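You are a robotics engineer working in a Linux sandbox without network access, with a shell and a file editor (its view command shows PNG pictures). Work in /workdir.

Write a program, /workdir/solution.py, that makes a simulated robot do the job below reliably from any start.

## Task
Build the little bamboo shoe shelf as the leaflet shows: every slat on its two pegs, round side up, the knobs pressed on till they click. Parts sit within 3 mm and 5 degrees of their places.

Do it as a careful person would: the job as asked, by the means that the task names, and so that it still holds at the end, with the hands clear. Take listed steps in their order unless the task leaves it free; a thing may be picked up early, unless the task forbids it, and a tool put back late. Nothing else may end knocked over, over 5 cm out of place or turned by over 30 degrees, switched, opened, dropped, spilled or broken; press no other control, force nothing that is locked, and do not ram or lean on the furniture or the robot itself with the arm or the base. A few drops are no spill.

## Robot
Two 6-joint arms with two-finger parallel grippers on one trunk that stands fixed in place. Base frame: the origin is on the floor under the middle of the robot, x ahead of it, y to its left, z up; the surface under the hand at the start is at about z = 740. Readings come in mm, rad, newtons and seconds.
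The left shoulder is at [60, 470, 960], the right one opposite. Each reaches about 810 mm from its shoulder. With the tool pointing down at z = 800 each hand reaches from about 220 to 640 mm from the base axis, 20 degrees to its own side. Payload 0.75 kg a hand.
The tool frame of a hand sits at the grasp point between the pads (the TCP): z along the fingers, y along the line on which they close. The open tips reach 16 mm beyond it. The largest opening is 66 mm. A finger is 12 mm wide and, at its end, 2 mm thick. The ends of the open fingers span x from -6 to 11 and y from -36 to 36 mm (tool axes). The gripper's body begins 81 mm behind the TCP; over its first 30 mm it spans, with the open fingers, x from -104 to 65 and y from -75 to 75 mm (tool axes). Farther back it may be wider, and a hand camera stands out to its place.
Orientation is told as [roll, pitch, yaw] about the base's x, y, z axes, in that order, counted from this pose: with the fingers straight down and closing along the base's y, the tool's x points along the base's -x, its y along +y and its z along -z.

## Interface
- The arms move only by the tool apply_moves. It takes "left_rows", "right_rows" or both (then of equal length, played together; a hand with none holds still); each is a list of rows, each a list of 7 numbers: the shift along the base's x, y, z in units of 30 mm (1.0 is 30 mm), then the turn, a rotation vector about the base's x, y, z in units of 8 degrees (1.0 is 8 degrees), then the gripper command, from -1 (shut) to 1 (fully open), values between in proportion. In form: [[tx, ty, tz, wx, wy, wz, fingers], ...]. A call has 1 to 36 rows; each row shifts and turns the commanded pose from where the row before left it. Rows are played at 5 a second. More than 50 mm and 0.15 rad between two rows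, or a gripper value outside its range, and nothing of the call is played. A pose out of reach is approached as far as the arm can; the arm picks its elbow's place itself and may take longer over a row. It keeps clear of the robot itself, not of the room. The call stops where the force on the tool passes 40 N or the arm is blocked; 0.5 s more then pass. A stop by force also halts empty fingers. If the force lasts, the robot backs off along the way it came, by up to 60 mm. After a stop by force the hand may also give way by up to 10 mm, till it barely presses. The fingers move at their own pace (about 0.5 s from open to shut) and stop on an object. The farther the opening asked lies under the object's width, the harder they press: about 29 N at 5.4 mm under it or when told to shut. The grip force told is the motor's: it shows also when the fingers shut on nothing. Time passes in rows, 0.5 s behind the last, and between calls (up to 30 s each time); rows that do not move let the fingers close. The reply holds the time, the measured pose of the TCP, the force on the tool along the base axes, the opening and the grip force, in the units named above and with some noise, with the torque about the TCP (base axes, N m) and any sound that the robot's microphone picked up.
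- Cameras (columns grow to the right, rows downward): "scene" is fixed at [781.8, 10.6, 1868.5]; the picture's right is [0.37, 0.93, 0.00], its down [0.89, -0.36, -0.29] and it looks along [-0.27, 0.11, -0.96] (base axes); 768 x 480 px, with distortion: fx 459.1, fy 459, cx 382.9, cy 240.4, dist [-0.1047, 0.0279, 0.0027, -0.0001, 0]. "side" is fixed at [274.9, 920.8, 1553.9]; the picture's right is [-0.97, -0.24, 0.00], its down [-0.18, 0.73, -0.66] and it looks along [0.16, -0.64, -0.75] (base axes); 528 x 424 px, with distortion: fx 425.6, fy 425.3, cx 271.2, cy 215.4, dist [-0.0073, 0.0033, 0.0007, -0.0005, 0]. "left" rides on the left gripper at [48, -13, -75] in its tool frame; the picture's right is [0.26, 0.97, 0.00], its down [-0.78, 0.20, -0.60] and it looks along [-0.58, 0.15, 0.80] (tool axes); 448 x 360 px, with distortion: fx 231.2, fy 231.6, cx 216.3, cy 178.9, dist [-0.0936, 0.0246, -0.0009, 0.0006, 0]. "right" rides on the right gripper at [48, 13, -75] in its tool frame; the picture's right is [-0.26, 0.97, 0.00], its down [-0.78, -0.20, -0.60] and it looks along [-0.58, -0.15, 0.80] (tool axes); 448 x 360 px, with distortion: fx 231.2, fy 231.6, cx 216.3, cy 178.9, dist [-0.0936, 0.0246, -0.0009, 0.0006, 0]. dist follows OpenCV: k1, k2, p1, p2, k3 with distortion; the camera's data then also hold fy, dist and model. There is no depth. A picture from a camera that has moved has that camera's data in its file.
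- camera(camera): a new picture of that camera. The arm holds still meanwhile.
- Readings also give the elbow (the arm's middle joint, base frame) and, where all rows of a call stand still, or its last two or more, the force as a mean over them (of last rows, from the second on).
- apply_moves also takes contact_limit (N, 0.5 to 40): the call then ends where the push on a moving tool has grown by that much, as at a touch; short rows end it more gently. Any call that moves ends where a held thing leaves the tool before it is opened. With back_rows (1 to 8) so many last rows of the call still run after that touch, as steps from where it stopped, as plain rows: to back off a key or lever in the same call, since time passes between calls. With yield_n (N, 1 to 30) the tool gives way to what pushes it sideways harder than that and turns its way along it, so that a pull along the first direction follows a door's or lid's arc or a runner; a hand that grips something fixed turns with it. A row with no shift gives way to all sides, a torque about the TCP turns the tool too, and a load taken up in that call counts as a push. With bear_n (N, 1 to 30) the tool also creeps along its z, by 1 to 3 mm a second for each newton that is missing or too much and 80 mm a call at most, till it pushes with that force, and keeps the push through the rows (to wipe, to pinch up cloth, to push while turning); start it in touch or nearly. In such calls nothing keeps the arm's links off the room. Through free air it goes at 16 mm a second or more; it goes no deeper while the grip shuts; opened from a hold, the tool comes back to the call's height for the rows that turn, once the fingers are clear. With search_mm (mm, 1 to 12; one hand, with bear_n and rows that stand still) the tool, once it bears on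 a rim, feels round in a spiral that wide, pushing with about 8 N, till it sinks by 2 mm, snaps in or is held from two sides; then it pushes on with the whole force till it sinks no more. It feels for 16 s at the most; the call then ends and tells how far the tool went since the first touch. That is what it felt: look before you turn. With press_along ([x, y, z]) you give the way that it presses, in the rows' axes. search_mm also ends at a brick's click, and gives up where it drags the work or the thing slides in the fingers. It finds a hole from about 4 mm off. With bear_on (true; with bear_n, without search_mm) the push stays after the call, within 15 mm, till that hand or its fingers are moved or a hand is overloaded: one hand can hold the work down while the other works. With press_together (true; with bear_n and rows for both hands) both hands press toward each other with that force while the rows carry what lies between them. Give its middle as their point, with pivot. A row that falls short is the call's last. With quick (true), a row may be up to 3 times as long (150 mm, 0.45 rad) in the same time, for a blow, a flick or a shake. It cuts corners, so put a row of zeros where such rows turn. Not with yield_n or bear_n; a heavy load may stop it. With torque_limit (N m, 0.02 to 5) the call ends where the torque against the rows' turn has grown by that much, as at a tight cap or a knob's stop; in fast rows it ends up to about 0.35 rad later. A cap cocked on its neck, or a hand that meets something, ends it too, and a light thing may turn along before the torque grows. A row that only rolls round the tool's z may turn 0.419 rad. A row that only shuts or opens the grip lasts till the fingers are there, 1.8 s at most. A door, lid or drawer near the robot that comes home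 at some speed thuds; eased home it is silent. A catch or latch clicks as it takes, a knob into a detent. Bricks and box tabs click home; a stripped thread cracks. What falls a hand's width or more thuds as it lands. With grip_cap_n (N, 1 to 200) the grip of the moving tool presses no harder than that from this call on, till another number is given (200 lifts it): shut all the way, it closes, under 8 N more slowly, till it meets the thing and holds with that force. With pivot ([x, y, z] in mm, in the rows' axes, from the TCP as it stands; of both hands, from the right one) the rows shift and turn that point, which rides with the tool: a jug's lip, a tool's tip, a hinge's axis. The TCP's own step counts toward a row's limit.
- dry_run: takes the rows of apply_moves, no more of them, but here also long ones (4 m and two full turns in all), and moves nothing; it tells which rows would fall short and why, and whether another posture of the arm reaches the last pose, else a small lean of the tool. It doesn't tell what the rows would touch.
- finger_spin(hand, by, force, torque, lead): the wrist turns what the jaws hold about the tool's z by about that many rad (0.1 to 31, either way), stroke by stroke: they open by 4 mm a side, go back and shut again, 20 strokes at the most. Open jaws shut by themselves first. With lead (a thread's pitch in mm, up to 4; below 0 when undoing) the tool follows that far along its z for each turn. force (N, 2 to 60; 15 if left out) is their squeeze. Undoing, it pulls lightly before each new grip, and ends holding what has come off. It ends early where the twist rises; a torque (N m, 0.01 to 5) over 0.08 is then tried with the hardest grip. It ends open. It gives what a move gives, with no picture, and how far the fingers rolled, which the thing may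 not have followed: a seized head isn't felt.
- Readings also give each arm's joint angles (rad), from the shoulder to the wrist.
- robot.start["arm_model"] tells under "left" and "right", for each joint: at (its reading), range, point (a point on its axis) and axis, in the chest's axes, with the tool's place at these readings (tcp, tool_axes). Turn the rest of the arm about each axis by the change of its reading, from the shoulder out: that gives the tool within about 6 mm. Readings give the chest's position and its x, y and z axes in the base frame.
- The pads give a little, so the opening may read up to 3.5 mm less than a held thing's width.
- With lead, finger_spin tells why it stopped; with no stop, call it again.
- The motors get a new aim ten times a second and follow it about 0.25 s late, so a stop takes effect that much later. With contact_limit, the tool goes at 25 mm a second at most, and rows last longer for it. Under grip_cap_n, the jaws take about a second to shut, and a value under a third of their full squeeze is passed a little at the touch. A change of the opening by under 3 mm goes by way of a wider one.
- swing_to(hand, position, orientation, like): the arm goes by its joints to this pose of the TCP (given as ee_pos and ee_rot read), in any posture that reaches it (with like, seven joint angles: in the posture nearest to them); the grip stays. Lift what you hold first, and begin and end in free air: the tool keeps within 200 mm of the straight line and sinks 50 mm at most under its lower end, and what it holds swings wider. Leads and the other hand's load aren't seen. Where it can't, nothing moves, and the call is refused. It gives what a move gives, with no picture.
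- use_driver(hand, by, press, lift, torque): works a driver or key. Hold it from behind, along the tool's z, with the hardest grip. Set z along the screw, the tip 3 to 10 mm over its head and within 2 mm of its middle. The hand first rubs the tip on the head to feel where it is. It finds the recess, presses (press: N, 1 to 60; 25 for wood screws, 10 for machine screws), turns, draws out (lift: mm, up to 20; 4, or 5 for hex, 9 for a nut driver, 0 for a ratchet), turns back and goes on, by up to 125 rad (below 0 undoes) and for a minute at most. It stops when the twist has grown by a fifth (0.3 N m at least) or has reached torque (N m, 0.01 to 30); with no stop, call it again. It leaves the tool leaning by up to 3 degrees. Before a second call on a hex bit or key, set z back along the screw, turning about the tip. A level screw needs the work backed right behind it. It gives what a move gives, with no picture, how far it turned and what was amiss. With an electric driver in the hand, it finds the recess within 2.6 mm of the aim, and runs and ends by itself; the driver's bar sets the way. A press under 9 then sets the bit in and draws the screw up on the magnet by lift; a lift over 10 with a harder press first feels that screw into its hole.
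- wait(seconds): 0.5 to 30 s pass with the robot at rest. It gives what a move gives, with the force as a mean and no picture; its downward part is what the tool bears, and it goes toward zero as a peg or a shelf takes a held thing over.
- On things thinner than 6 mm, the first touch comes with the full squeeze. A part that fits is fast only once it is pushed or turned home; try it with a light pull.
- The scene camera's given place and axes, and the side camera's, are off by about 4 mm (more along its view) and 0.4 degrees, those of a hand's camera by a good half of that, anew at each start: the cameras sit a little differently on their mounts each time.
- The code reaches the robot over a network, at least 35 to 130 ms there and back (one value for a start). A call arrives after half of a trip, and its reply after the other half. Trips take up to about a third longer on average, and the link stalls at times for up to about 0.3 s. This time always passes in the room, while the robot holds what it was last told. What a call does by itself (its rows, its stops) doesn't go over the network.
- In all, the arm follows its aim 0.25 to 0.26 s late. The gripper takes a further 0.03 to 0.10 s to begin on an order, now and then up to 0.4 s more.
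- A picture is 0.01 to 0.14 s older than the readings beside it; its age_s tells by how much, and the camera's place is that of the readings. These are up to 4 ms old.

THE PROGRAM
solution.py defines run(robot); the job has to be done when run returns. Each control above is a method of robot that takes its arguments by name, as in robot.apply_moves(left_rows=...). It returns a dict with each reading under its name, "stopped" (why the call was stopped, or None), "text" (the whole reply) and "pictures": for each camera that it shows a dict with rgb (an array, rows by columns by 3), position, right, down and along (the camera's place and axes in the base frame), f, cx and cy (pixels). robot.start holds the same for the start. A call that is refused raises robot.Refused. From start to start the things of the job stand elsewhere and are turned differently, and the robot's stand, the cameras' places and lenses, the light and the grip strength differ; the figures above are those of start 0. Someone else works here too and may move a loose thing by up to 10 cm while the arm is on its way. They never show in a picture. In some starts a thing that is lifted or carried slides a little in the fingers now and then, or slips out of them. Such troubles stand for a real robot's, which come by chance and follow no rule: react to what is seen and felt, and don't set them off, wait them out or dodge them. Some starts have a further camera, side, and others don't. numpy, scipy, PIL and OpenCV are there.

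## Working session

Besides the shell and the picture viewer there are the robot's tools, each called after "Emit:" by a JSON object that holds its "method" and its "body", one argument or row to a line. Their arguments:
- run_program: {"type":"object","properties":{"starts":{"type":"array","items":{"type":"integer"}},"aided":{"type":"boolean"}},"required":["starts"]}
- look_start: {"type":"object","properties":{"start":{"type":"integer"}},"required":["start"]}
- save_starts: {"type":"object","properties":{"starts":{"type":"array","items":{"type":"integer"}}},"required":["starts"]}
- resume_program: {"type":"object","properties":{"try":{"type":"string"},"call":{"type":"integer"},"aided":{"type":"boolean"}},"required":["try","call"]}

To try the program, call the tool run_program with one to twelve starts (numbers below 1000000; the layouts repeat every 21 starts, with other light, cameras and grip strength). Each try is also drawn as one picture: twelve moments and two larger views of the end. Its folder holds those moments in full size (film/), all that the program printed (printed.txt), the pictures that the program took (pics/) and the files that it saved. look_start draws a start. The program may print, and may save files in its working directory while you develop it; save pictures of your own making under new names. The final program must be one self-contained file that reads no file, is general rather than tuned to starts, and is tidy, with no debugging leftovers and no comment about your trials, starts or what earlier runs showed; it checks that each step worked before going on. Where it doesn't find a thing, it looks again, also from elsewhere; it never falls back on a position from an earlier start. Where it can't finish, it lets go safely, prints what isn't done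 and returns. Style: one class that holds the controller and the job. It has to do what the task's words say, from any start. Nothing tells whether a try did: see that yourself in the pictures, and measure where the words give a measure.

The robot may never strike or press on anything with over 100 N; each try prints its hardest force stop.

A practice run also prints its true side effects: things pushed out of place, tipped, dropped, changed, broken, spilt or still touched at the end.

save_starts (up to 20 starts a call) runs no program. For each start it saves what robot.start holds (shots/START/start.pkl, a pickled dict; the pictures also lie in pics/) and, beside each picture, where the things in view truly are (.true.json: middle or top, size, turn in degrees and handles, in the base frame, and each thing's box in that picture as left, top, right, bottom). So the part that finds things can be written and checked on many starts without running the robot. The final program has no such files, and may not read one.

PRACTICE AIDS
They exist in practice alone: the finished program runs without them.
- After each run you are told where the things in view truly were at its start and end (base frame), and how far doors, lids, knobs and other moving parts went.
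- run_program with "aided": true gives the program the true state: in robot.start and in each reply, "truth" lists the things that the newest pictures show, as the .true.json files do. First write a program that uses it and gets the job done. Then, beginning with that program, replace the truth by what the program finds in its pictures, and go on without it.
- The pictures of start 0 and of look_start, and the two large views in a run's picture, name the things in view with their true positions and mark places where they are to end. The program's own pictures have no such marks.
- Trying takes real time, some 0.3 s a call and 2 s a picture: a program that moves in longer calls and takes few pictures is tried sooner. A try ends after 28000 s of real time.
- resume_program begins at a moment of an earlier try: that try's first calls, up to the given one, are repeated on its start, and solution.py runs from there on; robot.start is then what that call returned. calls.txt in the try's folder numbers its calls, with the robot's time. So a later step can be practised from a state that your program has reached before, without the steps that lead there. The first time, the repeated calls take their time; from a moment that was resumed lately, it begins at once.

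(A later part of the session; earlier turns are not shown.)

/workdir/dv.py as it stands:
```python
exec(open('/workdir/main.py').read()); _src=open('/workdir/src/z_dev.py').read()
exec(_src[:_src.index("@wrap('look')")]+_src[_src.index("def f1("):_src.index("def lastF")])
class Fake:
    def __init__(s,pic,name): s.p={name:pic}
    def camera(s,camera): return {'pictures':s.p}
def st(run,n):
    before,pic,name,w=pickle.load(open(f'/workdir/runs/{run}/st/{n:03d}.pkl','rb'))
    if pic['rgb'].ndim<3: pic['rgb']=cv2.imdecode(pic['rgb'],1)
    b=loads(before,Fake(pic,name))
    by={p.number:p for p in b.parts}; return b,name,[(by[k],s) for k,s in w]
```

```bash
cd /workdir && cat src/b_vision.py src/z_dev.py src/x6.py src/x2.py
```

```text
# ---------------------------------------------------------------- pictures

def camera_pose(picture):
    left, _, right = np.linalg.svd(np.c_[picture["right"], picture["down"], picture["along"]])
    pose = shift(*picture["position"])
    pose[:3, :3] = left @ right
    return pose


def project(picture, points):
    """Pixels of points given in the camera's frame; those behind it or far aside land off the picture."""
    depth = np.maximum(points[..., 2], 1.0)
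    x, y = (np.clip(points[..., axis] / depth, -1.6, 1.6) for axis in (X, Y))
    k1, k2, p1, p2, k3 = picture.get("dist", np.zeros(5))
    r2 = x * x + y * y
    radial = 1 + k1 * r2 + k2 * r2 ** 2 + k3 * r2 ** 3
    column = picture["f"] * (x * radial + 2 * p1 * x * y + p2 * (r2 + 2 * x * x)) + picture["cx"]
    row = picture.get("fy", picture["f"]) * (y * radial + p1 * (r2 + 2 * y * y) + 2 * p2 * x * y) + picture["cy"]
    return np.where(((points[..., 2] > 12) & (r2 < 2.2))[..., None], np.stack([column, row], -1), -1000.0)


def inside(picture, pixels, border=0):
    return ((pixels >= border) & (pixels <= np.array(picture["rgb"].shape[1::-1]) - 1 - border)).all(-1)


def sample(image, pixels):
    pixels = pixels.astype(np.float32)
    return cv2.remap(image, pixels[..., 0], pixels[..., 1], cv2.INTER_LINEAR, borderMode=cv2.BORDER_REPLICATE)


def balanced(picture, camera):
    """The picture scaled so that the table is middle grey, and the colours that the materials then have."""
    image = picture["rgb"].astype(np.float32)
    pixels = project(picture, apply(inv(camera), [*product(range(270, 690, 12), range(-500, 600, 12), [TABLE_Z])]))
    columns, rows = pixels[inside(picture, pixels)].astype(int).T
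    colours = image[rows, columns]
    colours = colours[(np.ptp(colours, axis=1) < 0.25 * colours.max(1)) & (colours.max(1) > 65)]
    table = np.median(colours, axis=0) if len(colours) > 20 else np.percentile(image, 70, axis=(0, 1))
    # Where the table is burnt out, the black fingers tell the exposure.
    exposure = np.where(table < 250, table / 128, max(2.0, np.percentile(image, 10) / 32))
    return image * (128 / table).astype(np.float32), np.minimum(COLOURS * exposure, 255) * 128 / table


def first_hits(eye, rays, owners, scene):
    """Distance and material of the first solid along each ray, apart from the ray's own solid."""
    depth, material = np.full(len(rays), 1e5), np.full(len(rays), TABLE)
    for number, (shape, pose) in enumerate(scene):
        origin, ways = apply(inv(pose), [eye])[0], rays @ pose[:3, :3]
        for index, solid in enumerate(shape.solids):
            centre = solid.centre - origin
            near = centre @ centre - (ways @ centre) ** 2 < solid.radius ** 2
            near = np.flatnonzero(near & (owners != 100 * number + index))
            if len(near):
                slope = ways[near] @ solid.planes[:, :3].T + 1e-12
                reach = -(solid.planes[:, :3] @ origin + solid.planes[:, 3]) / slope
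                enter, leave = np.where(slope < 0, reach, 0).max(1), np.where(slope >= 0, reach, 1e5).min(1)
                hit = (enter < leave) & (enter < depth[near])
                depth[near[hit]], material[near[hit]] = enter[hit], solid.material
    return depth.reshape(3, -1), material.reshape(3, -1)


def pick_out(edges, which):
    return Record(**{name: values[which] for name, values in vars(edges).items()})


def outline(view, camera, scene, spacing=3, only=None):
    """Points on the visible outlines of the scene's (shape, pose) pairs, some pixels apart."""
    picture, rows = view.picture, [np.zeros((0, 16))]
    for number, (shape, pose) in enumerate(scene):
        if only is None or number in only:
            relative = inv(camera) @ pose
            sight = shape.samples[:, :3] - inv(relative)[:3, 3]
            first, second = ((sight * shape.samples[:, k:k + 3]).sum(1) < 0 for k in (6, 9))
            rim = (first != second) & (shape.samples[:, 15] * picture["f"] > 4 * norm(sight, axis=1))
            found, outward = shape.samples[rim], unit(np.cross(shape.samples[rim, 3:6], sight[rim]))
            outward *= np.sign((outward * (found[:, 6:9] + found[:, 9:12])).sum(1))[:, None]
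            rows.append(np.c_[found[:, :3], apply(relative, found[:, :3]), found[:, 3:6] @ relative[:3, :3].T,
                              outward @ relative[:3, :3].T, np.full(len(found), number), found[:, 12],
                              np.where(first[rim], found[:, 13], found[:, 14]), np.abs(found[:, 3:6]).argmax(1)])
    rows = np.vstack(rows)
    rows = rows[inside(picture, project(picture, rows[:, 3:6]), 5)]
    cells = np.c_[project(picture, rows[:, 3:6]) // spacing, rows[:, 12:14]]
    rows = rows[np.unique(cells @ [1e9, 1e6, 1e3, 1], return_index=True)[1]]
    local, seen, tangent, outward = rows[:, :3], rows[:, 3:6], rows[:, 6:9], rows[:, 9:12]
    owner, solid, material, direction = rows[:, 12:].astype(int).T
    pixel, distance = project(picture, seen), norm(seen, axis=1)
    normal = unit(project(picture, seen + 0.05 * tangent) - pixel)[:, ::-1] * [1, -1]
    normal *= np.sign((normal * (project(picture, seen + 0.05 * outward) - pixel)).sum(1))[:, None]
    aside = outward * (2.5 * distance / picture["f"])[:, None]
    rays = unit(np.vstack([seen, seen + aside, seen - aside])) @ camera[:3, :3].T
    depth, behind = first_hits(camera[:3, 3], rays, np.tile(100 * owner + solid, 3), scene)
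    weights = contrast(view.palette[material], view.palette[behind[1]])
    clear = (depth[0] > distance - 1.2) & (depth[1:].min(0) > distance * (1 - 7 / picture["f"]) - 6)
    # From close by, a knob's glossy side mirrors the table, which hides its lower rim.
    clear &= weights.any(1) & ((material != KNOB) | (local[:, Z] > 0.1) | (distance > 120))
    # Against a rail, one side of a peg can't be told from its shading.
    group = np.unique(100 * owner + solid, return_inverse=True)[1]
    lopsided = np.hypot(*(np.bincount(group, clear * way) for way in normal.T)) > 0.6 * np.bincount(group, clear)
    clear &= ~lopsided[group] | (material != PEG) | (behind[1] != DARK)
    return pick_out(Record(local=local, pixel=pixel, normal=normal, weights=weights, owner=owner,
                           material=material, behind=behind[1], direction=direction, scale=picture["f"] / distance), clear)


def shaded(colours, seen):
    """The colours, dimmed to the brightness of those seen."""
    return colours * np.clip((seen * colours).sum(1) / np.square(colours).sum(1), 0.15, 1.2)[:, None]


def edge_offsets(view, edges, pixels, reach):
    """How far along its normal each edge really lies (pixels), and how clearly it shows (0 to 1)."""
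    steps = np.arange(-4 - np.ceil(reach.max()), 5 + np.ceil(reach.max()))
    line = pixels[:, None] + steps[:, None] * edges.normal[:, None]
    tangent = edges.normal[:, None, ::-1] * [1, -1]
    colours = sum(sample(view.image, line + k * tangent) for k in (-1, 0, 1)) / 3
    each, inner, outer = np.arange(len(line)), view.palette[edges.material], view.palette[edges.behind]
    # Where only the table is expected behind an edge, anything may be there: go by the colour that is seen.
    seen = colours[each, np.searchsorted(steps, reach + 1.5)]
    outer = np.where(((edges.behind == TABLE) & contrast(inner, seen).any(1))[:, None], seen, outer)
    in_shade = [shaded(colour, colours[:, np.searchsorted(steps, at)]) for colour, at in ((inner, -2), (outer, 2))]
    slope = -4 * gaussian_filter1d(colours, 1.0, axis=1, order=1, mode="nearest")
    drop = np.maximum(*((slope * contrast(*pair)[:, None]).sum(2) for pair in ((inner, outer), in_shade)))
    lines = edges.material == LINE
    drop[lines] = 8 * gaussian_filter1d(np.log(colours[lines].sum(2) + 20), 1.0, axis=1, order=2, mode="nearest")
    before, at, after, steps = drop[:, :-2], drop[:, 1:-1], drop[:, 2:], steps[1:-1]
    peak = (at >= before) & (at > after) & (at > 0.15) & (np.abs(steps) <= reach[:, None] + 0.5)
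    score = peak * at * np.exp(-0.5 * (steps / reach[:, None]) ** 2)
    best = each, score.argmax(1)
    fraction = 0.5 * (before - after)[best] / np.minimum((before - 2 * at + after)[best], -1e-6)
    return steps[best[1]] + np.clip(fraction, -1, 1), (score[best] > 0) * np.minimum(at[best] / 0.8, 1)


def edge_scores(view, edges, pixels, blur):
    """How well the edges agree with the blurred picture, for each of many guesses at their pixels."""
    if blur not in view.gradients:
        view.gradients[blur] = np.gradient(cv2.GaussianBlur(view.image, (0, 0), blur), axis=(1, 0))
    drop = -sum((sample(gradient, pixels) * (edges.weights * edges.normal[:, [axis]]).astype(np.float32)).sum(-1)
                for axis, gradient in enumerate(view.gradients[blur]))
    return (np.clip(2.5 * np.hypot(blur, 1.2) * drop, -0.3, 0.8) * inside(view.picture, pixels)).mean(-1)


def pixel_slopes(view, camera, points, normals):
    """How a twist of the points in the base frame moves their pixels along the normals."""
    seen = apply(inv(camera), points)
    pixels = project(view.picture, seen)
    slopes = np.stack([((project(view.picture, seen + 0.01 * axis) - pixels) * normals).sum(1) * 100
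                       for axis in camera[:3, :3]], 1)
    return pixels, np.c_[slopes, np.cross(points, slopes)]


# ---------------------------------------------------------------- the table seen from above

CELL = 2.5
MAP_X, MAP_Y = np.mgrid[180:860:CELL, -780:780:CELL]
# Colour from above, height of the top, footprint (x, y, half x, half y) and the yaws to try.
PATTERNS = {
    "frame": ((135, 80, 50), 28, [(way * RAIL_X, 0, 13, 162) for way in (-1, 1)]
              + [(0, way * HOLE_Y, 94, 14) for way in (-1, 1)], np.arange(-40, 41, 2) * DEG),
    "holder": ((165, 122, 80), 25, [(0, 0, 34, 111)], np.arange(-90, 90, 4) * DEG),
    "rail": ((135, 80, 50), 14, [(0, 0, 13, 162)], np.arange(-90, 90, 2) * DEG),
    "slat": ((200, 145, 84), 6, [(0, 0, 85, 11.7)], np.arange(-90, 90, 3) * DEG),
    "post": ((150, 95, 50), 14, [(0, 0, 55, 11.8)], np.arange(-90, 90, 4) * DEG),
    "knob": ((68, 44, 36), 15, [(0, 0, 10.5, 10.5)], [0.0]),
}


def map_pixels(view, camera, height):
    return project(view.picture, apply(inv(camera), np.dstack([MAP_X, MAP_Y, 0 * MAP_X + TABLE_Z + height])))


def likeness(image, colour):
    """How much each pixel looks like this colour, allowing for shade and gloss (0 to 1)."""
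    error = image - colour
    spread = np.outer(colour, colour) / 36 + 18 ** 2 + 64 * np.eye(3)
    return np.exp(-(((error @ inv(spread)) * error).sum(-1) / 9) ** 2).astype(np.float32)


def on_map(array, points):
    cells = np.round((points[..., :2] - [MAP_X[0, 0], MAP_Y[0, 0]]) / CELL).astype(int)
    cells = np.clip(cells, 0, np.array(array.shape) - 1)
    return array[cells[..., 0], cells[..., 1]]


def footprint(rectangles, yaw, grow):
    """Mask of rectangles (x, y, half x, half y), grown and turned, with the origin in its middle."""
    cells = int(max(np.hypot(abs(x) + half_x, abs(y) + half_y) for x, y, half_x, half_y in rectangles) / CELL) + 8
    u, v = np.mgrid[-cells:cells + 1, -cells:cells + 1] * CELL
    u, v = u * np.cos(yaw) + v * np.sin(yaw), v * np.cos(yaw) - u * np.sin(yaw)
    return np.any([(abs(u - x) <= half_x + grow) & (abs(v - y) <= half_y + grow)
                   for x, y, half_x, half_y in rectangles], axis=0)


def match(plan, rectangles, yaws, surround=1.0):
    """For each cell the best score, and its yaw, of a pattern that is filled inside and empty around."""
    best, best_yaw = np.full(plan.shape, -1.0), np.zeros(plan.shape)
    for yaw in yaws:
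        core = footprint(rectangles, yaw, -2)
        ring = footprint(rectangles, yaw, 10) & ~footprint(rectangles, yaw, 4)
        kernel = (core / core.sum() - surround * ring / ring.sum()).astype(np.float32)
        score = cv2.filter2D(plan, -1, kernel, borderType=cv2.BORDER_CONSTANT)
        best_yaw[score > best], best = yaw, np.maximum(best, score)
    return best, best_yaw


def peaks(score, yaws, count, floor, apart=14):
    """Poses on the table at the highest peaks of a score."""
    score, poses = score.copy(), []
    while len(poses) < count and score.max() > floor:
        cell = np.unravel_index(score.argmax(), score.shape)
        poses.append(flat(MAP_X[cell], MAP_Y[cell], yaws[cell]))
        score[np.hypot(MAP_X - MAP_X[cell], MAP_Y - MAP_Y[cell]) < apart] = -1
    return poses


def covered(view, camera, scene):
    """Mask of the picture's pixels that the scene's (shape, pose) pairs take up."""
    mask = np.zeros(view.image.shape[:2], np.float32)
    for shape, pose in scene:
        for solid in shape.solids:
            pixels = project(view.picture, apply(inv(camera) @ pose, solid.corners))
            if pixels.min() > -1000:
                cv2.fillConvexPoly(mask, cv2.convexHull(pixels.round().astype(np.int32)), 1)
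    return mask


def leaflet_boxes(view, camera):
    """Boxes (pose, half size) for the white leaflets, which lean away from the robot."""
    pixels = map_pixels(view, camera, 16)
    image = sample(view.image, pixels)
    paper = (image.min(2) > 150) & (np.ptp(image, axis=2) < 0.26 * image.max(2)) & inside(view.picture, pixels)
    paper = cv2.morphologyEx((paper & (MAP_X > 560)).astype(np.uint8), cv2.MORPH_OPEN, np.ones((3, 3), np.uint8))
    boxes = []
    for contour in cv2.findContours(paper, cv2.RETR_EXTERNAL, cv2.CHAIN_APPROX_SIMPLE)[0]:
        hull = cv2.approxPolyDP(cv2.convexHull(contour), 3, True)[:, 0]
        corners = np.c_[MAP_X[hull[:, 1], 0], MAP_Y[0, hull[:, 0]]]
        sides = [(a, b) for a, b in zip(corners, np.roll(corners, 1, 0))
                 if abs(b[1] - a[1]) > max(90, 1.5 * abs(b[0] - a[0])) and a[0] + b[0] < 2 * corners[:, 0].mean()]
        if sides and cv2.contourArea(hull) > 1200:
            a, b = max(sides, key=lambda side: norm(side[1] - side[0]))
            foot = flat(*(a + b) / 2, np.arctan((a[0] - b[0]) / (b[1] - a[1])), TABLE_Z + 16)
            boxes.append((foot @ turn(Y, 30 * DEG) @ shift(12, 0, 140), np.array([16, norm(b - a) / 2 + 8, 160])))
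    return boxes



# ======== development only
import pickle, time, traceback, os, sys, functools
np.set_printoptions(suppress=True, linewidth=200, precision=2)
class Dev:
    limit=6000; n=0; calls=0; f=None; t0=time.time(); log=[]
def L(*a):
    if Dev.f is None: Dev.f=open('dev.txt','w')
    print(*a,file=Dev.f,flush=True)
def nm(b): return f"{b.kind}{b.number//6}"
def overlay(view,sc=2):
    im=cv2.resize(np.ascontiguousarray(view.picture['rgb'][:,:,::-1]),None,fx=sc,fy=sc,interpolation=cv2.INTER_CUBIC)
    if hasattr(view,'edges'):
        for u,g in zip(view.edges.pixel,view.good):
            cv2.circle(im,tuple(int(round(((x+.5)*sc-.5)*8)) for x in u),6,(0,255,0) if g else (0,0,255),-1,cv2.LINE_AA,3)
    return im[::-1,::-1] if view.camera.arm else im
import io
class Pk(pickle.Pickler):
    def persistent_id(s,o): return s.ids.get(id(o))
def dumps(b):
    f=io.BytesIO(); p=Pk(f); p.ids={id(v):k for k,v in b.models.items()}; p.dump({k:v for k,v in vars(b).items() if k not in('robot','models','grasps')}); return f.getvalue()
def loads(data,robot=None):
    b=ShelfBuilder.__new__(ShelfBuilder); Dev.models=getattr(Dev,'models',None) or models(); b.models=Dev.models; b.grasps={k:grasp_table(k) for k in WIDTH}; b.robot=robot
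    u=pickle.Unpickler(io.BytesIO(data)); u.persistent_load=lambda k:b.models[k]; vars(b).update(u.load())
    vars(b).setdefault('phantoms',[]); vars(b).setdefault('heard',''); vars(b).setdefault('lookalikes',0)
    for p in b.parts: vars(p).setdefault('sighted',False)
    for a in b.arms: vars(a).setdefault('aim',None)
    for c in b.cameras.values():
        old=c.swell; n=old.stop-old.start
        if n<len(COLOURS):
            c.swell=b.new_unknowns([.12]*len(COLOURS)); i=np.arange(len(b.mean)); i[c.swell.start:c.swell.start+n]=np.arange(old.start,old.stop); b.mean=b.mean[i]; b.cov=b.cov[np.ix_(i,i)]
    return b
def wrap(name):
    def deco(f):
        old=getattr(ShelfBuilder,name)
        setattr(ShelfBuilder,name,lambda self,*a,**k:f(old,self,*a,**k))
    return deco
@wrap('look')
def _(old,self,name,watched=()):
    before=dumps(self); t=time.process_time(); v=old(self,name,watched); Dev.n+=1
    bodies=self.visible_bodies(v); S=v.support
    if not getattr(Dev,'off',0):
        os.makedirs('st',exist_ok=True); pic=dict(v.picture); pic['rgb']=cv2.imencode('.png',pic['rgb'])[1]
        pickle.dump((before,pic,name,[(w.number,s) for w,s in watched]),open(f'st/{Dev.n:03d}.pkl','wb'))
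    L(f'  look#{Dev.n} c{Dev.calls} {name} agree {self.agreement([b for b in bodies if not b.arm],S):.2f} n{len(S)}',' '.join(f'{nm(b)}:{S[b.number].share:.2f}/{S[b.number].score:.2f}/{S[b.number].points}' for b in bodies if b.number in S and (S[b.number].share<.55 or any(b is w for w,_ in watched))),f'{time.process_time()-t:.1f}s')
    return v
class Late(Exception): pass
class Spy:
    def __init__(s,r): s.r=r; s.start=r.start; s.Refused=r.Refused
    def __getattr__(s,k):
        def f(**kw):
            if time.time()-Dev.t0>Dev.limit: raise Late
            rep=getattr(s.r,k)(**kw); Dev.calls+=1
            Dev.log.append((k,kw,{a:b for a,b in rep.items() if a not in('pictures',)}))
            extra={a:b for a,b in rep.items() if not a.startswith(('left_','right_','chest')) and 'joints allow' not in a and a not in('text','time_s','pictures','truth') and b}
            if extra and k!='dry_run': L('  !!',Dev.calls,extra)
            if k=='camera' and kw['camera']=='scene' and not os.path.exists('scene.pkl'): pickle.dump((s.start,rep),open('scene.pkl','wb'))
            return rep
        return f
def dev_run(robot,body):
    b=ShelfBuilder(Spy(robot))
    try: body(b)
    except Exception: L(traceback.format_exc()); print(traceback.format_exc().splitlines()[-1])
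    finish(b)
def finish(b):
    pickle.dump(dumps(b),open('end.pkl','wb')); print('seated',[sum(bool(s.part) for s in st) for st in b.steps],'calls',Dev.calls)
    pickle.dump(Dev.log,open('calls.pkl','wb')); L('real',round(time.time()-Dev.t0),'cpu',round(time.process_time()),'seated',[sum(bool(s.part) for s in st) for st in b.steps])
def f1(v,k=1): return '['+' '.join(f'{x:.{k}f}' for x in np.ravel(v))+']'
def g6(v): return f1(v[:3])+f1(np.array(v[3:])/DEG)
def lastF(arm):
    r=[x[2] for x in Dev.log if x[0]=='apply_moves'][-1]; return f1(r.get(arm.name+'_mean force',r[arm.name+'_ft_force']),0)
@wrap('straight_to')
def _(old,self,arm,tool,*a):
    e0=gap(tool,self.tool(arm)); r=old(self,arm,tool,*a); L(f'    to c{Dev.calls} {g6(e0)} left {g6(gap(tool,self.tool(arm)))} F{lastF(arm)}'); return r
@wrap('travel')
def _(old,self,arm,goal):
    c=Dev.calls; r=old(self,arm,goal); L(f'   travel {arm.name} c{c}-{Dev.calls} q{f1(goal,2)} left {g6(gap(self.true_links(arm,goal)[-1],self.true_links(arm,arm.angles)[-1]))}'); return r
@wrap('set_opening')
def _(old,self,arm,o):
    r=old(self,arm,o); L(f'   opening {o:.0f} c{Dev.calls} -> {arm.opening} {r[arm.name+"_finger_force"]}'); return r
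@wrap('pick')
def _(old,self,m):
    pickle.dump(dumps(self),open(f'b{Dev.calls:04d}.pkl','wb')) if not getattr(Dev,'off',0) else 0
    t=self.grasps[m.part.kind]; G=t.held[m.grasp]; L(f'PICK c{Dev.calls} {nm(m.part)} at {f1(self.pose(m.part)[:3,3],0)} {m.arm.name} cost {m.cost:.1f} tcp {f1(G[:3,3],0)} tilt {np.arccos(-G[2,2])*np.sign(-G[2,0])/DEG:.0f} skew {t.skew[m.grasp]/DEG:.0f} lean {t.lean[m.grasp]/DEG:.0f} t{time.time()-Dev.t0:.0f}'); return old(self,m)
@wrap('put')
def _(old,self,arm,p):
    s=p.place.seat; L(f'PUT c{Dev.calls} {nm(arm.load)} {s.name[0]+f1(s.name[1:],0) if s else "table"+f1([*p.place.pose[:2,3],heading(p.place.pose)/DEG],0)} cost {p.cost:.1f}'); return old(self,arm,p)
@wrap('check_load')
def _(old,self,arm,*s):
    part=arm.load; a=self.own_pose(part)@shift(); c=inv(a)@shift(*PAD)
    try: return old(self,arm,*s)
    finally:
        if part.arm: L(f'   load moved {g6(gap(self.own_pose(part)@c,shift(*PAD)))} open {arm.opening}')
@wrap('report')
def _(old,self,arm,plan): L(f'   SEAT off {f1(self.load_errors(arm,plan))} F{lastF(arm)}')
@wrap('ease_to')
def _(old,self,arm,tool,*a):
    c=Dev.calls; Dev.tr=[]; e0=gap(tool,self.tool(arm)); old(self,arm,tool,*a); L(f'    ease c{c}-{Dev.calls} {f1(e0[:3])}>'+''.join(f1(gap(tool,t)[:3]) for t in Dev.tr)+f1(gap(tool,self.tool(arm))[3:]/DEG))
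@wrap('follow')
def _(old,self,arm,*a):
    r=old(self,arm,*a); getattr(Dev,'tr',[]).append(self.tool(arm)); return r
@wrap('sight')
def _(old,self,arm,part):
    a=self.pose(part)
    try: return old(self,arm,part)
    finally: L(f'   sight moved {g6(gap(self.pose(part),a))}'+(f' seat {g6(gap(self.pose(part),self.pose(part.seat.base)@part.seat.place))}' if part.seat else ''))
@wrap('note')
def _(old,self,t): L('TROUBLE',Dev.calls,t)
@wrap('survey')
def _(old,self,**k):
    a={p.number:(p.lost,None if p.lost else self.pose(p)) for p in self.parts}; old(self,**k)
    L('SURVEY',Dev.calls,[(nm(p),'lost' if p.lost else f1([*self.pose(p)[:3,3],heading(self.pose(p))/DEG,np.arccos(self.pose(p)[2,2].clip(-1,1))/DEG],0)) for p in self.parts if p.lost or (Dev.calls>9 and (a[p.number][0] or norm(gap(a[p.number][1],self.pose(p))[:3])>3))])
def resume(robot,path,body):
    Dev.calls=int(path[-8:-4]); Dev.n=500
    b=loads(pickle.load(open('/workdir/runs/'+path,'rb')),Spy(robot))
    try: body(b)
    except Exception: L(traceback.format_exc()); print(traceback.format_exc().splitlines()[-1])
    finish(b)
Dev.drop=None; Dev.drops=0
@wrap('put')
def _(old,self,arm,p):
    if Dev.drops<6 and Dev.rng.random()<{'slat':.13,'post':.3,'rail':.2,'knob':.3}[arm.load.kind]: Dev.drop=Dev.rng.integers(4,19)
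    return old(self,arm,p)
@wrap('play')
def _(old,self,arm,commands,rest=2,**o):
    if Dev.drop is None or not arm.load: return old(self,arm,commands,rest,**o)
    commands=list(commands); k=max(1,min(Dev.drop,len(commands)-3)); Dev.drop=None; Dev.drops+=1; rows=[]
    for i,c in enumerate(commands[:k+2]):
        step,arm.command=gap(c,arm.command),c; rows.append([*step[:3]/30,*step[3:]/(8*DEG),-1 if i<k else 0.2])
    reply=self.robot.apply_moves(**{arm.name+'_rows':np.array(rows).tolist()}); reading=self.read_tool(reply,arm.name)
    arm.command,arm.way,arm.opening,arm.parked=reading,np.zeros(6),0,False; self.note_tool(arm,reading); L('DROP',nm(arm.load),k,f1(self.pose(arm.load)[:3,3],0)); raise Trouble('dropped on purpose')
def body(b):
    Dev.rng=np.random.default_rng(int(abs(sum(b.robot.start['left_ee_pos']))*10)+int(b.robot.start['pictures']['scene']['rgb'].sum()%100000)); b.build(); b.finish()
def run(robot): dev_run(robot,body)
def body(b): b.build(); b.finish()
def run(robot): dev_run(robot,body)
```

```bash
cd /workdir && cat ov.py lg.sh && ./lg.sh 019_start49 'PICK|PUT|TROUBLE|DROP|SURVEY|SEAT' 60 200
```

```text
exec(open('/workdir/dv.py').read())
run,cols,sc=sys.argv[1],int(sys.argv[2]),float(sys.argv[3]); ims=[]
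for n in sys.argv[4:]:
    r=run
    if ':' in n: r,n=n.split(':')
    raw=n.endswith('r'); k=int(n.rstrip('r')); b,name,w=st(r,k); v=b.look(name,w)
    if raw: v=Record(picture=v.picture,camera=v.camera)
    elif b.visible_bodies(v): m=b.mean; b.fit(v,b.visible_bodies(v),m)
    im=np.ascontiguousarray(overlay(v)); im=cv2.resize(im,(int(896*sc),int(720*sc)) if cols>1 else None,fx=sc,fy=sc,interpolation=cv2.INTER_AREA); cv2.putText(im,r[-7:]+':'+n,(4,16),0,.6,(0,255,255),2); ims.append(im)
while len(ims)%cols: ims.append(ims[0]*0)
cv2.imwrite('/workdir/v/a.png',np.vstack([np.hstack(ims[i:i+cols]) for i in range(0,len(ims),cols)]))
#!/bin/bash
# lg.sh run startpattern [n]
sed -n "/$2/,\$p" runs/$1/dev.txt | grep -v '^  File\|^    [a-z_]*[.(]\|\^\|^    try\|^    def\|^    raise\|^    return' | cut -c1-${4:-160} | head -${3:-60}
```

```bash
cd /workdir && export OMP_NUM_THREADS=1 && python3 ov.py 019_start49 3 0.56 32r 35r 36r 019_start50:26r 019_start50:28r 019_start50:31r && ls -la v/a.png
```

```text
-rw-r--r-- 1 agent agent 1442052 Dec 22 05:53 v/a.png
```

View /workdir/v/a.png

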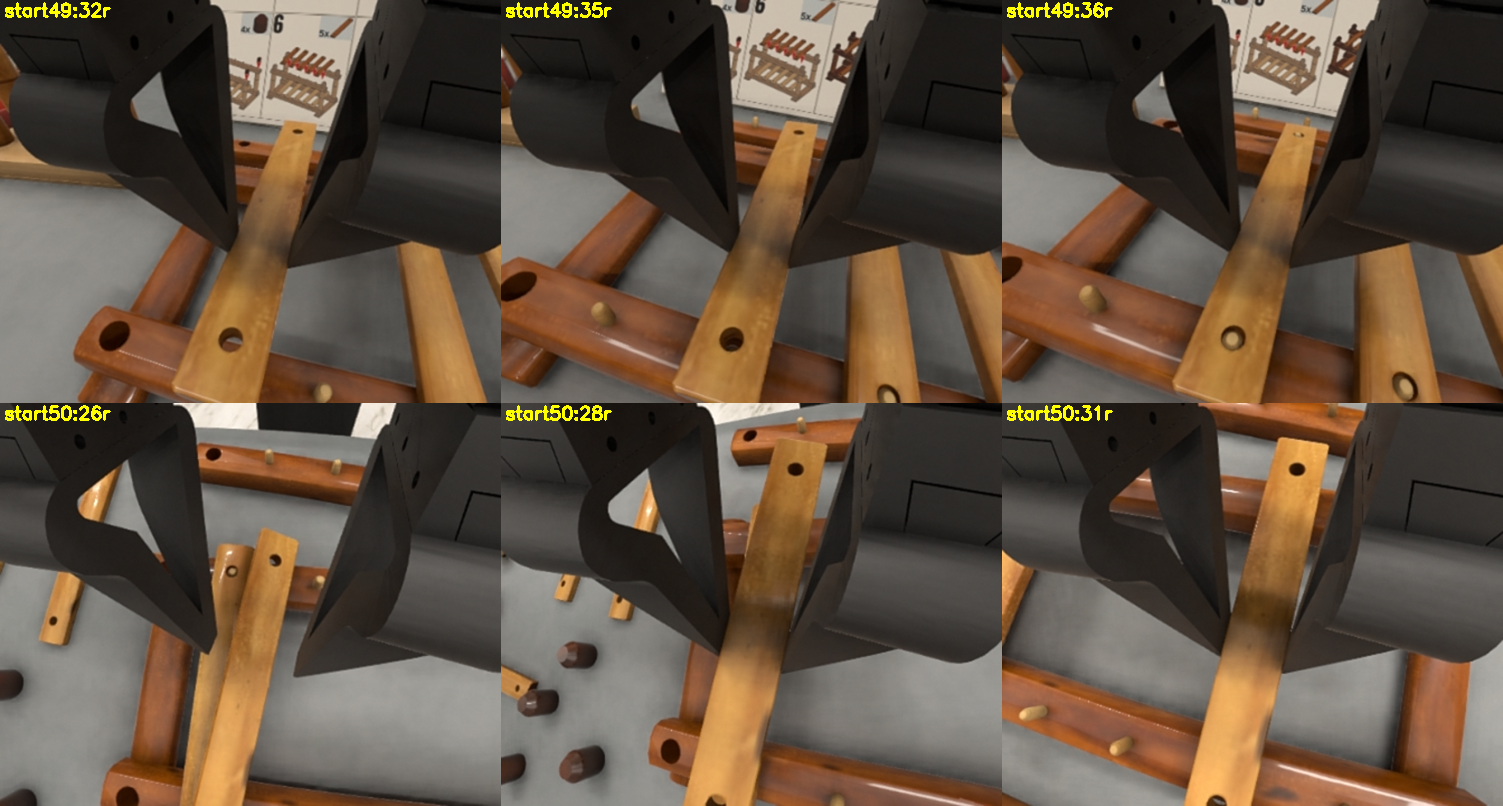

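```bash
cd /workdir && grep -E 'PICK|PUT|TROUBLE|DROP|SURVEY|SEAT' runs/019_start49/dev.txt | cut -c1-200 | head -50
```

```text
SURVEY 5 []
PICK c24 slat32 at [388 339 740] left cost 0.0 tcp [-26 0 18] tilt 0 skew 0 lean 0 t150
PUT c32 slat32 frame[0 0 36] cost 0.0
   SEAT off [0.7 -0.3 -0.0 0.7 -0.5 -0.1] F[-10 12 5]
PICK c45 slat31 at [376 402 740] left cost 0.0 tcp [-26 0 18] tilt 0 skew 0 lean 0 t266
PUT c54 slat31 frame[0 -50 36] cost 0.0
   SEAT off [-0.5 -0.1 1.2 -0.5 -0.3 1.2] F[1 -0 6]
PICK c68 slat33 at [370 452 740] left cost 0.0 tcp [-26 0 18] tilt 0 skew 0 lean 0 t396
PUT c77 slat33 frame[0 50 36] cost 0.0
DROP slat33 12 [453 185 827]
TROUBLE 78 dropped on purpose
SURVEY 83 [('slat33', '[459 215 772 -2 1]')]
PICK c83 slat33 at [459 215 772] left cost 1.5 tcp [-30 0 19] tilt 12 skew 0 lean 0 t458
PUT c92 slat33 frame[0 50 36] cost 0.0
   SEAT off [-0.3 0.5 2.7 -0.3 -0.1 2.9] F[-2 4 11]
   SEAT off [0.0 -0.3 11.2 0.0 -0.1 11.5] F[-5 3 15]
   SEAT off [0.3 -0.2 11.1 0.3 -0.3 11.7] F[-8 7 14]
   SEAT off [2.6 -0.1 12.1 2.5 -0.5 13.5] F[-2 2 14]
   SEAT off [-0.8 1.0 3.1 -0.8 1.1 3.2] F[-6 2 13]
   SEAT off [4.5 -1.4 12.6 4.4 -1.3 14.6] F[-2 1 17]
   SEAT off [-0.4 1.7 11.0 -0.4 2.1 11.5] F[-9 4 14]
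   SEAT off [0.8 -3.5 12.5 0.7 -4.5 13.8] F[-2 2 16]
TROUBLE 171 a slat won't go into its place
SURVEY 175 [('slat33', '[136 742 1079 77 25]')]
PUT c175 slat33 table[386 355 30] cost 6.0
   SEAT off [1.1 -1.2 3.1 0.9 -0.8 2.6] F[-7 3 19]
PICK c185 slat40 at [576 -202 740] right cost 1.4 tcp [-48 0 20] tilt 24 skew 0 lean 0 t1031
PUT c195 slat40 frame[0 -100 36] cost 0.4
DROP slat40 18 [464 20 826]
TROUBLE 196 dropped on purpose
SURVEY 201 [('slat40', '[470 3 774 -5 1]')]
PICK c201 slat40 at [470 3 774] left cost 2.5 tcp [-45 0 19] tilt 12 skew 0 lean 0 t1156
PUT c211 slat40 frame[0 100 36] cost 0.1
   SEAT off [-1.1 0.6 0.8 -1.0 0.8 0.5] F[-1 2 7]
PICK c226 slat36 at [372 -269 740] right cost 1.8 tcp [-36 0 20] tilt 33 skew 0 lean 0 t1335
PUT c237 slat36 frame[0 -100 36] cost 0.2
   SEAT off [-0.4 -0.9 0.5 -0.4 -0.8 0.5] F[-4 -7 6]
PICK c253 slat39 at [436 -68 740] left cost 3.5 tcp [-51 0 20] tilt 33 skew 0 lean 0 t1487
PUT c264 slat39 frame[0 50 36] cost 0.5
DROP slat39 14 [463 185 845]
TROUBLE 265 dropped on purpose
SURVEY 269 [('slat39', '[460 159 771 -3 1]')]
TROUBLE 269 no slat can be brought to its place
SURVEY 270 []
TROUBLE 270 no slat can be brought to its place
SURVEY 271 []
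TROUBLE 271 no slat can be brought to its place
SURVEY 272 []
TROUBLE 272 no slat can be brought to its place
SURVEY 273 []
```

```bash
cd /workdir && for f in runs/0{08,09,10,11,12,13,14,15,16,17,18}_*/dev.txt; do [ -f $f ] && grep -q -E 'left the tool|slipped out|leaves the tool|thud' $f && { echo "== $f"; grep -E -A3 'TROUBLE.*(slipped|left|held thing|lost)' $f | grep -E 'TROUBLE|SURVEY' | cut -c1-220 | head -4; }; done 2>/dev/null; grep -h TROUBLE runs/01[0-8]_*/dev.txt | sed 's/TROUBLE [0-9]* //' | cut -c1-90 | sort | uniq -c | sort -rn | head -20
```

```text
== runs/013_start8/dev.txt
== runs/014_start3/dev.txt
TROUBLE 306 the left arm stopped: stopped in row 27 (left hand): the held thing left the tool; the commanded pose is now the measured one
TROUBLE 329 a post has slipped
== runs/015_start12/dev.txt
TROUBLE 60 the left arm stopped: stopped in row 14 (left hand): the held thing left the tool; the commanded pose is now the measured one
== runs/015_start13/dev.txt
TROUBLE 122 the left arm stopped: stopped in row 7 (left hand): the force on the tool passed its limit at 40 N (the readings are from after the stop); the commanded pose is now the measured one
TROUBLE 351 a rail has slipped out
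== runs/015_start16/dev.txt
== runs/015_start17/dev.txt
== runs/017_start26/dev.txt
TROUBLE 148 the right arm stopped: stopped in row 10 (right hand): the held thing left the tool; the commanded pose is now the measured one
== runs/018_start34/dev.txt
TROUBLE 540 the left arm stopped: stopped in row 8 (left hand): the held thing left the tool; the commanded pose is now the measured one
     25 the held knob can't be made out
     24 the held post can't be made out
     19 a post won't go into its place
     17 a post hasn't gone home
     14 no knob can be brought to its place
     13 the held rail can't be made out
     10 no rail can be brought to its place
      8 the right arm stopped: right hand out of reach, approached as far as the arm can
      8 a slat hasn't gone home
      8 a rail isn't where it was
      8 a post isn't where it was
      7 no post can be brought to its place
      7 a rail hasn't gone home
      7 a knob isn't where it was
      4 a slat won't go into its place
      3 the right arm stopped: stopped in row 11 (right hand): the force on the tool passed its li
      3 a slat isn't where it was
      3 a knob hasn't gone home
      2 the knob sits badly in the fingers
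      2 the held slat can't be made out
```

```bash
cd /workdir && cat t79.py t84.py sim.py t30.py dv.py | cut -c1-260; ls runs | sed 's/_start.*//' | uniq -c
```

```text
exec(open('/workdir/dv.py').read())
run,n=sys.argv[1],int(sys.argv[2]); b,name,w=st(run,n)
for p in b.parts: vars(p).setdefault('regrets',{})
print('lost before',[nm(p) for p in b.parts if p.lost]); was=[p for p in b.parts if p.lost]
old=ShelfBuilder.try_poses
def tp(s,view,part,poses,*a):
    t=time.time(); r=old(s,view,part,poses,*a); print('  try',part.kind,[f1([*p[:3,3],heading(p)/DEG,np.arccos(p[2,2].clip(-1,1))/DEG],0) for p in poses][:4],round(r,2),round(time.time()-t,1)); return r
ShelfBuilder.try_poses=tp
v=b.look(name,w)
for p in b.parts:
    s=v.support.get(p.number)
    if not p.arm and not p.seat and s and s.share<.45 and name=='scene': b.lose(p); was.append(p)
b.find_lost(v)
for p in was: print(nm(p),'lost' if p.lost else (f1(b.pose(p)[:3,3],0),f1(b.pose(p)[:3,2],2),f1(b.pose(p)[:3,0],2),f1(b.pick_costs(p).min((1,2))) if p.kind in WIDTH else ''))
b.fit(v,b.visible_bodies(v),b.mean); im=overlay(v,2 if name!='scene' else 3)
if name=='scene':
    c=[project(v.picture,apply(inv(b.pose(v.camera)),[b.pose(p)[:3,3] if p.home is not None and not p.lost else b.pose(b.frame)[:3,3]]))[0]*3 for p in was][0].astype(int); R=int(os.environ.get('R',330))
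    im=im[max(c[1]-R,0):c[1]+R,max(c[0]-R*4//3,0):c[0]+R*4//3]
cv2.imwrite('v/a.png',im)
# crops of the last scene picture of runs
import sys,glob,pickle,cv2,numpy as np
exec(open('/workdir/dv.py').read())
ims=[]
for a in sys.argv[2:]:
    run,n,x,y=a.split(':'); run='019_start'+run if len(run)<4 else run
    ns=[int(l.split()[0][5:]) for l in open(f'runs/{run}/dev.txt') if l.startswith('  look#') and ' scene ' in l and (not n or int(l.split()[1][1:])<=int(n))]
    b,name,w=st(run,ns[-1]); pic=b.robot.p['scene']; c=project(pic,apply(inv(b.pose(b.cameras['scene'])),[[float(x),float(y),760]]))[0]; R=int(os.environ.get('R',55))
    im=cv2.resize(cv2.getRectSubPix(np.ascontiguousarray(pic['rgb'][:,:,::-1]),(2*R,2*R),tuple(c)),(380,380),interpolation=cv2.INTER_CUBIC); cv2.putText(im,a+f' #{ns[-1]}',(4,16),0,.55,(0,255,255),2); ims.append(im)
cols=int(sys.argv[1])
while len(ims)%cols: ims.append(ims[0]*0)
cv2.imwrite('v/a.png',np.vstack([np.hstack(ims[i:i+cols]) for i in range(0,len(ims),cols)]))
_s=open('/workdir/t30.py').read(); exec(_s[:_s.index("for n in map(int")])
for n in sys.argv[1:]:
    b=loads(pickle.load(open('runs/'+n,'rb'))); n='x'; b.__class__=Sim; b.n=0; b.robot=Fake(None); t=time.time()
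    try: b.assemble()
    except KeyError: pass
    print('   moves',b.n,'time',round(time.time()-t),flush=True)
exec(open('main.py').read()); _src=open('/workdir/src/z_dev.py').read()
exec(_src[:_src.index("@wrap('look')")]+_src[_src.index("def f1("):_src.index("def lastF")])
import json,glob,resource
class Fake:
    class Refused(Exception): pass
    def __init__(s,st,rep=None): s.start=st; s.rep=rep or st
    def camera(s,camera): return s.rep
class Sim(ShelfBuilder):
    def follow(s,arm,w,pace=0): arm.angles=w[-1]; arm.parked=False
    def pick(s,m):
        arm,part,t=m.arm,m.part,s.grasps[m.part.kind]; s.park(s.arms[arm.side>0]); arm.asked=t.opening[m.grasp]
        T=s.pose(part)@m.spin@t.approach[m.grasp]; G=t.held[m.grasp]
        s.msg=f'{part.kind[0]}{f1(s.pose(part)[:2,3],0)}{arm.name[0].upper()} c{m.cost:.0f} t{np.arccos(-G[2,2])*np.sign(-G[2,0])/DEG:.0f}'+(f' sk{t.skew[m.grasp]/DEG:.0f}' if t.skew[m.grasp] else '')+(f' ln{t.lean[m.grasp]/DEG:.0f}' if t.lean[m.grasp] else ''
        s.travel(arm,s.angles_for(arm,T@shift(z=-BACK_OFF))); arm.angles=s.angles_for(arm,T); s.msg+=f' e{arm.angles[2]:.1f}'; arm.picked_at=T
        s.unseat(part); part.moves+=1; part.arm=arm; arm.load=part; s.set_pose(part,inv(m.spin@G),doubt()); arm.opening=WIDTH[part.kind]; arm.asked=0
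        arm.angles=s.angles_for(arm,shift(z=s.lift_height(part.kind))@T)
    def put(s,arm,plan):
        part,seat=arm.load,plan.place.seat
        s.travel(arm,s.angles_for(arm,s.target(arm,plan,s.lift_height(part.kind)+5))); T=s.target(arm,plan,0); q=s.angles_for(arm,T)
        part.arm=arm.load=None; arm.asked=WIDTH[part.kind]+11
        if seat: s.put_in_seat(part,seat)
        else: s.set_pose(part,plan.place.pose,ON_TABLE)
        arm.angles=s.angles_for(arm,T@shift(z=-BACK_OFF)); s.n+=1; s.cost=s.msg+f'>{seat.name[0][0]+f1(seat.name[1:3],0) if seat else "T"+f1([*plan.place.pose[:2,3],heading(plan.place.pose)/DEG],0)} e{q[2]:.1f}'
        if V or not seat or float(s.msg.split(' c')[1].split()[0])>7 or q[2]<0.8: print('  ',s.n,s.cost,flush=True)
    def survey(s,thorough=False):
        if s.clutter is None: super().survey(False)
    def note(s,t): print('   TROUBLE',t,getattr(s,'msg','')); dump(s,f'{n}t'); raise KeyError
    def next_move(s,step):
        if s.n>=int(os.environ.get('CAP',34)): print('   CAP'); dump(s,f'{n}t'); raise KeyError
        if step is s.steps[1] and not any(x.part for x in step) and not hasattr(s,"dumped"): s.dumped=1; dump(s,n)
        if not [p for p in s.spare_parts() if p.kind==step[0].kind]:
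            p=[p for p in s.parts if p.kind==step[0].kind and p.lost][0]; g=s.goals(p)[0]; s.put_in_seat(p,g.seat); raise Skip
        return super().next_move(step)
class Skip(Exception): pass
def dump(b,n): pickle.dump(dumps(b),open(f"v/sim{n}.pkl","wb"))
V=os.environ.get('V')
for n in map(int,sys.argv[1:]):
    if n<=10: st,rep=pickle.load(open(f'runs/007_start{n}/scene.pkl','rb'))
    else:
        st=pickle.load(open(f'shots/{n}/start.pkl','rb')); pic=pickle.load(open(f'runs/015_start{n}/st/001.pkl','rb'))[1]; pic['rgb']=cv2.imdecode(pic['rgb'],1); rep={'pictures':{'scene':pic}}
    b=Sim(Fake(st,rep)); t=time.time(); b.n=0
    b.survey()
    for T in json.load(open(f'shots/{n}/pics/000_scene.true.json'))['things']:
        k={'bamboo slat':'slat','top rail':'rail','shelf frame':'frame'}.get(T['name']); c=np.array(T['centre'][:2])
        if k and not any(p.kind==k and not p.lost and norm(b.pose(p)[:2,3]-c)<20 for p in b.parts):
            p=[p for p in b.parts if p.kind==k and p.lost]
            if p: b.set_pose(p[0],flat(*c,(T['yaw']+90)*DEG),ON_TABLE)
    print(n,'frame',f1(b.pose(b.frame)[:2,3],0),'lost',[p.kind for p in b.parts if p.lost],flush=True)
    if b.holder.lost: continue
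    side = np.sign(b.pose(b.holder)[Y, 3] - b.pose(b.frame)[Y, 3]); b.steps[1].sort(key=lambda seat: (side * seat.place[Y, 3], -seat.place[X, 3]))
    while 1:
        try: b.assemble(); break
        except Skip: pass
        except KeyError: break
    print('   moves',b.n,'time',round(time.time()-t),'MB',resource.getrusage(0).ru_maxrss//1024,flush=True)
exec(open('/workdir/main.py').read()); _src=open('/workdir/src/z_dev.py').read()
exec(_src[:_src.index("@wrap('look')")]+_src[_src.index("def f1("):_src.index("def lastF")])
class Fake:
    def __init__(s,pic,name): s.p={name:pic}
    def camera(s,camera): return {'pictures':s.p}
def st(run,n):
    before,pic,name,w=pickle.load(open(f'/workdir/runs/{run}/st/{n:03d}.pkl','rb'))
    if pic['rgb'].ndim<3: pic['rgb']=cv2.imdecode(pic['rgb'],1)
    b=loads(before,Fake(pic,name))
    by={p.number:p for p in b.parts}; return b,name,[(by[k],s) for k,s in w]
      1 004
      2 005
      1 006
     11 007
      1 008
      1 009
      1 010
      1 011
      1 012
      2 013
      1 014
     12 015
      1 016
     12 017
     12 018
     12 019
      1 w
```

```bash
cd /workdir && for f in runs/0*/dev.txt; do case $f in runs/019*) continue;; esac; if grep -q -E 'left the tool|slipped|missed' $f; then echo "== $f"; grep -E 'PICK|PUT|TROUBLE|SURVEY' $f | grep -E -B2 -A3 'left the tool|slipped|missed' | cut -c1-170 | head -7; fi; done
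```

```text
== runs/012_start3/dev.txt
== runs/013_start8/dev.txt
== runs/014_start3/dev.txt
PICK c261 post26 at [511 319 747] left cost 1.2 tcp [9 0 120] tilt -30 skew 0 lean 0 t1051
PUT c270 post26 frame[-68 -145 18] cost 0.1
TROUBLE 306 the left arm stopped: stopped in row 27 (left hand): the held thing left the tool; the commanded pose is now the measured one
SURVEY 310 [('post26', 'lost')]
PICK c310 post27 at [520 375 747] left cost 1.2 tcp [9 0 120] tilt -30 skew 0 lean 0 t1329
PUT c319 post27 frame[-68 -145 18] cost 0.0
TROUBLE 329 a post has slipped
== runs/015_start12/dev.txt
PICK c50 slat32 at [393 593 740] left cost 0.0 tcp [-26 0 18] tilt 0 skew 0 lean 0 t270
PUT c59 slat32 frame[0 50 36] cost 0.0
TROUBLE 60 the left arm stopped: stopped in row 14 (left hand): the held thing left the tool; the commanded pose is now the measured one
SURVEY 64 [('slat32', '[455 501 740 11]')]
PICK c64 slat33 at [427 450 740] left cost 0.0 tcp [-26 0 18] tilt 0 skew 0 lean 0 t332
PUT c74 slat33 frame[0 50 36] cost 0.0
== runs/015_start13/dev.txt
SURVEY 341 []
PICK c341 rail30 at [339 147 740] left cost 1.6 tcp [0 25 19] tilt -24 skew 0 lean 0 t1538
TROUBLE 351 a rail has slipped out
SURVEY 356 [('rail30', '[350 140 740 0]')]
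PICK c356 rail30 at [350 140 740] left cost 3.0 tcp [0 10 19] tilt -24 skew 0 lean 0 t1601
PUT c366 rail30 frame[68 0 143] cost 0.8
== runs/017_start26/dev.txt
PICK c136 slat40 at [566 -360 740] right cost 6.9 tcp [-53 0 19] tilt 40 skew 0 lean 0 t791
PUT c147 slat40 frame[0 0 36] cost 5.6
TROUBLE 148 the right arm stopped: stopped in row 10 (right hand): the held thing left the tool; the commanded pose is now the measured one
SURVEY 152 [('slat40', '[485 -429 740 80]')]
PICK c152 slat40 at [485 -429 740] right cost 8.5 tcp [-53 0 19] tilt 40 skew 0 lean 0 t869
PUT c161 slat40 frame[0 0 36] cost 5.9
== runs/018_start34/dev.txt
PICK c529 slat34 at [410 429 740] left cost 0.0 tcp [-26 0 18] tilt 0 skew 0 lean 0 t1899
PUT c539 slat34 frame[0 50 166] cost 0.0
TROUBLE 540 the left arm stopped: stopped in row 8 (left hand): the held thing left the tool; the commanded pose is now the measured one
SURVEY 544 [('slat34', '[394 426 740 4]')]
PICK c544 slat39 at [430 -65 740] left cost 1.2 tcp [-33 0 20] tilt 24 skew 0 lean 0 t1935
PUT c556 slat39 frame[0 0 166] cost 0.0
== runs/018_start35/dev.txt
SURVEY 467 []
PICK c467 slat31 at [603 399 740] left cost 0.0 tcp [-26 0 18] tilt 0 skew 0 lean 0 t1714
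TROUBLE 476 the fingers missed a slat
SURVEY 480 [('slat31', '[611 399 740 -89]')]
PICK c480 slat34 at [380 429 740] left cost 0.0 tcp [-26 0 18] tilt 0 skew 0 lean 0 t1750
PUT c490 slat34 frame[0 50 166] cost 0.0
```

```bash
cd /workdir && for f in runs/0*/dev.txt; do case $f in runs/019*) continue;; esac; grep -H -E 'left the tool' $f | grep -v TROUBLE | cut -c1-230; done; echo; grep -H -E 'left the tool' runs/019*/dev.txt | grep -v TROUBLE | cut -c1-200; echo; for f in runs/019*/dev.txt; do echo "== $f"; grep -E 'TROUBLE|SURVEY|DROP' $f | grep -E -A2 'DROP slat|left the tool' | grep -E 'DROP slat|left the|SURVEY' | cut -c1-130; done
```

```text
runs/013_start8/dev.txt:  !! 55 {'stopped': 'stopped in row 9 (left hand): the held thing left the tool; the commanded pose is now the measured one', 'stopped in row 9 (left hand)': 'the held thing left the tool; the commanded pos
runs/013_start8/dev.txt:<run_path>.Trouble: the left arm stopped: stopped in row 9 (left hand): the held thing left the tool; the commanded pose is now the measured one
runs/014_start3/dev.txt:  !! 306 {'stopped': 'stopped in row 27 (left hand): the held thing left the tool; the commanded pose is now the measured one', 'stopped in row 27 (left hand)': 'the held thing left the tool; the commanded 
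runs/015_start12/dev.txt:  !! 60 {'stopped': 'stopped in row 14 (left hand): the held thing left the tool; the commanded pose is now the measured one', 'stopped in row 14 (left hand)': 'the held thing left the tool; the commanded 
runs/017_start26/dev.txt:  !! 148 {'stopped': 'stopped in row 10 (right hand): the held thing left the tool; the commanded pose is now the measured one', 'stopped in row 10 (right hand)': 'the held thing left the tool; the command
runs/018_start34/dev.txt:  !! 540 {'stopped': 'stopped in row 8 (left hand): the held thing left the tool; the commanded pose is now the measured one', 'stopped in row 8 (left hand)': 'the held thing left the tool; the commanded p

runs/019_start50/dev.txt:  !! 34 {'stopped': 'stopped in row 13 (left hand): the held thing left the tool; the commanded pose is now the measured one', 'stopped in row 13 (left hand)': 'the held thing
runs/019_start56/dev.txt:  !! 34 {'stopped': 'stopped in row 9 (right hand): the held thing left the tool; the commanded pose is now the measured one', 'stopped in row 9 (right hand)': 'the held thing
runs/019_start56/dev.txt:  !! 324 {'stopped': 'stopped in row 10 (left hand): the held thing left the tool; the commanded pose is now the measured one', 'stopped in row 10 (left hand)': 'the held thin

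== runs/019_start45/dev.txt
== runs/019_start46/dev.txt
DROP slat37 13 [505 -15 828]
SURVEY 112 [('slat37', '[520 -45 740 -2 0]')]
== runs/019_start47/dev.txt
== runs/019_start48/dev.txt
DROP slat32 12 [371 404 925]
SURVEY 65 [('slat32', '[351 460 740 18 0]')]
DROP slat35 12 [410 259 888]
SURVEY 112 [('slat35', '[393 295 740 -9 0]')]
== runs/019_start49/dev.txt
DROP slat33 12 [453 185 827]
SURVEY 83 [('slat33', '[459 215 772 -2 1]')]
DROP slat40 18 [464 20 826]
SURVEY 201 [('slat40', '[470 3 774 -5 1]')]
DROP slat39 14 [463 185 845]
SURVEY 269 [('slat39', '[460 159 771 -3 1]')]
DROP slat33 6 [409 299 851]
SURVEY 395 [('slat33', '[459 167 790 -0 2]')]
DROP slat33 8 [422 197 951]
SURVEY 414 [('slat33', '[455 193 776 -6 4]'), ('slat39', '[382 336 739 27 21]')]
== runs/019_start50/dev.txt
TROUBLE 34 the left arm stopped: stopped in row 13 (left hand): the held thing left the tool; the commanded pose is now the measur
SURVEY 39 [('slat33', '[339 312 740 13 0]')]
DROP slat38 12 [421 13 819]
SURVEY 76 [('slat38', '[417 -18 786 -5 4]')]
== runs/019_start51/dev.txt
DROP slat35 2 [326 -209 773]
SURVEY 212 [('slat35', '[315 -245 740 -40 0]')]
DROP slat40 10 [323 399 959]
SURVEY 775 [('slat40', '[306 424 740 -36 0]')]
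== runs/019_start52/dev.txt
DROP slat34 7 [314 550 911]
SURVEY 39 [('slat34', '[328 556 740 5 0]')]
== runs/019_start53/dev.txt
DROP slat35 13 [425 42 830]
SURVEY 91 [('slat35', '[429 22 778 -2 1]')]
== runs/019_start54/dev.txt
== runs/019_start55/dev.txt
== runs/019_start56/dev.txt
TROUBLE 34 the right arm stopped: stopped in row 9 (right hand): the held thing left the tool; the commanded pose is now the measu
SURVEY 39 [('slat33', '[356 -115 740 0 0]')]
SURVEY 167 []
TROUBLE 324 the left arm stopped: stopped in row 10 (left hand): the held thing left the tool; the commanded pose is now the measu
SURVEY 329 [('post26', '[615 403 752 -91 90]')]
```

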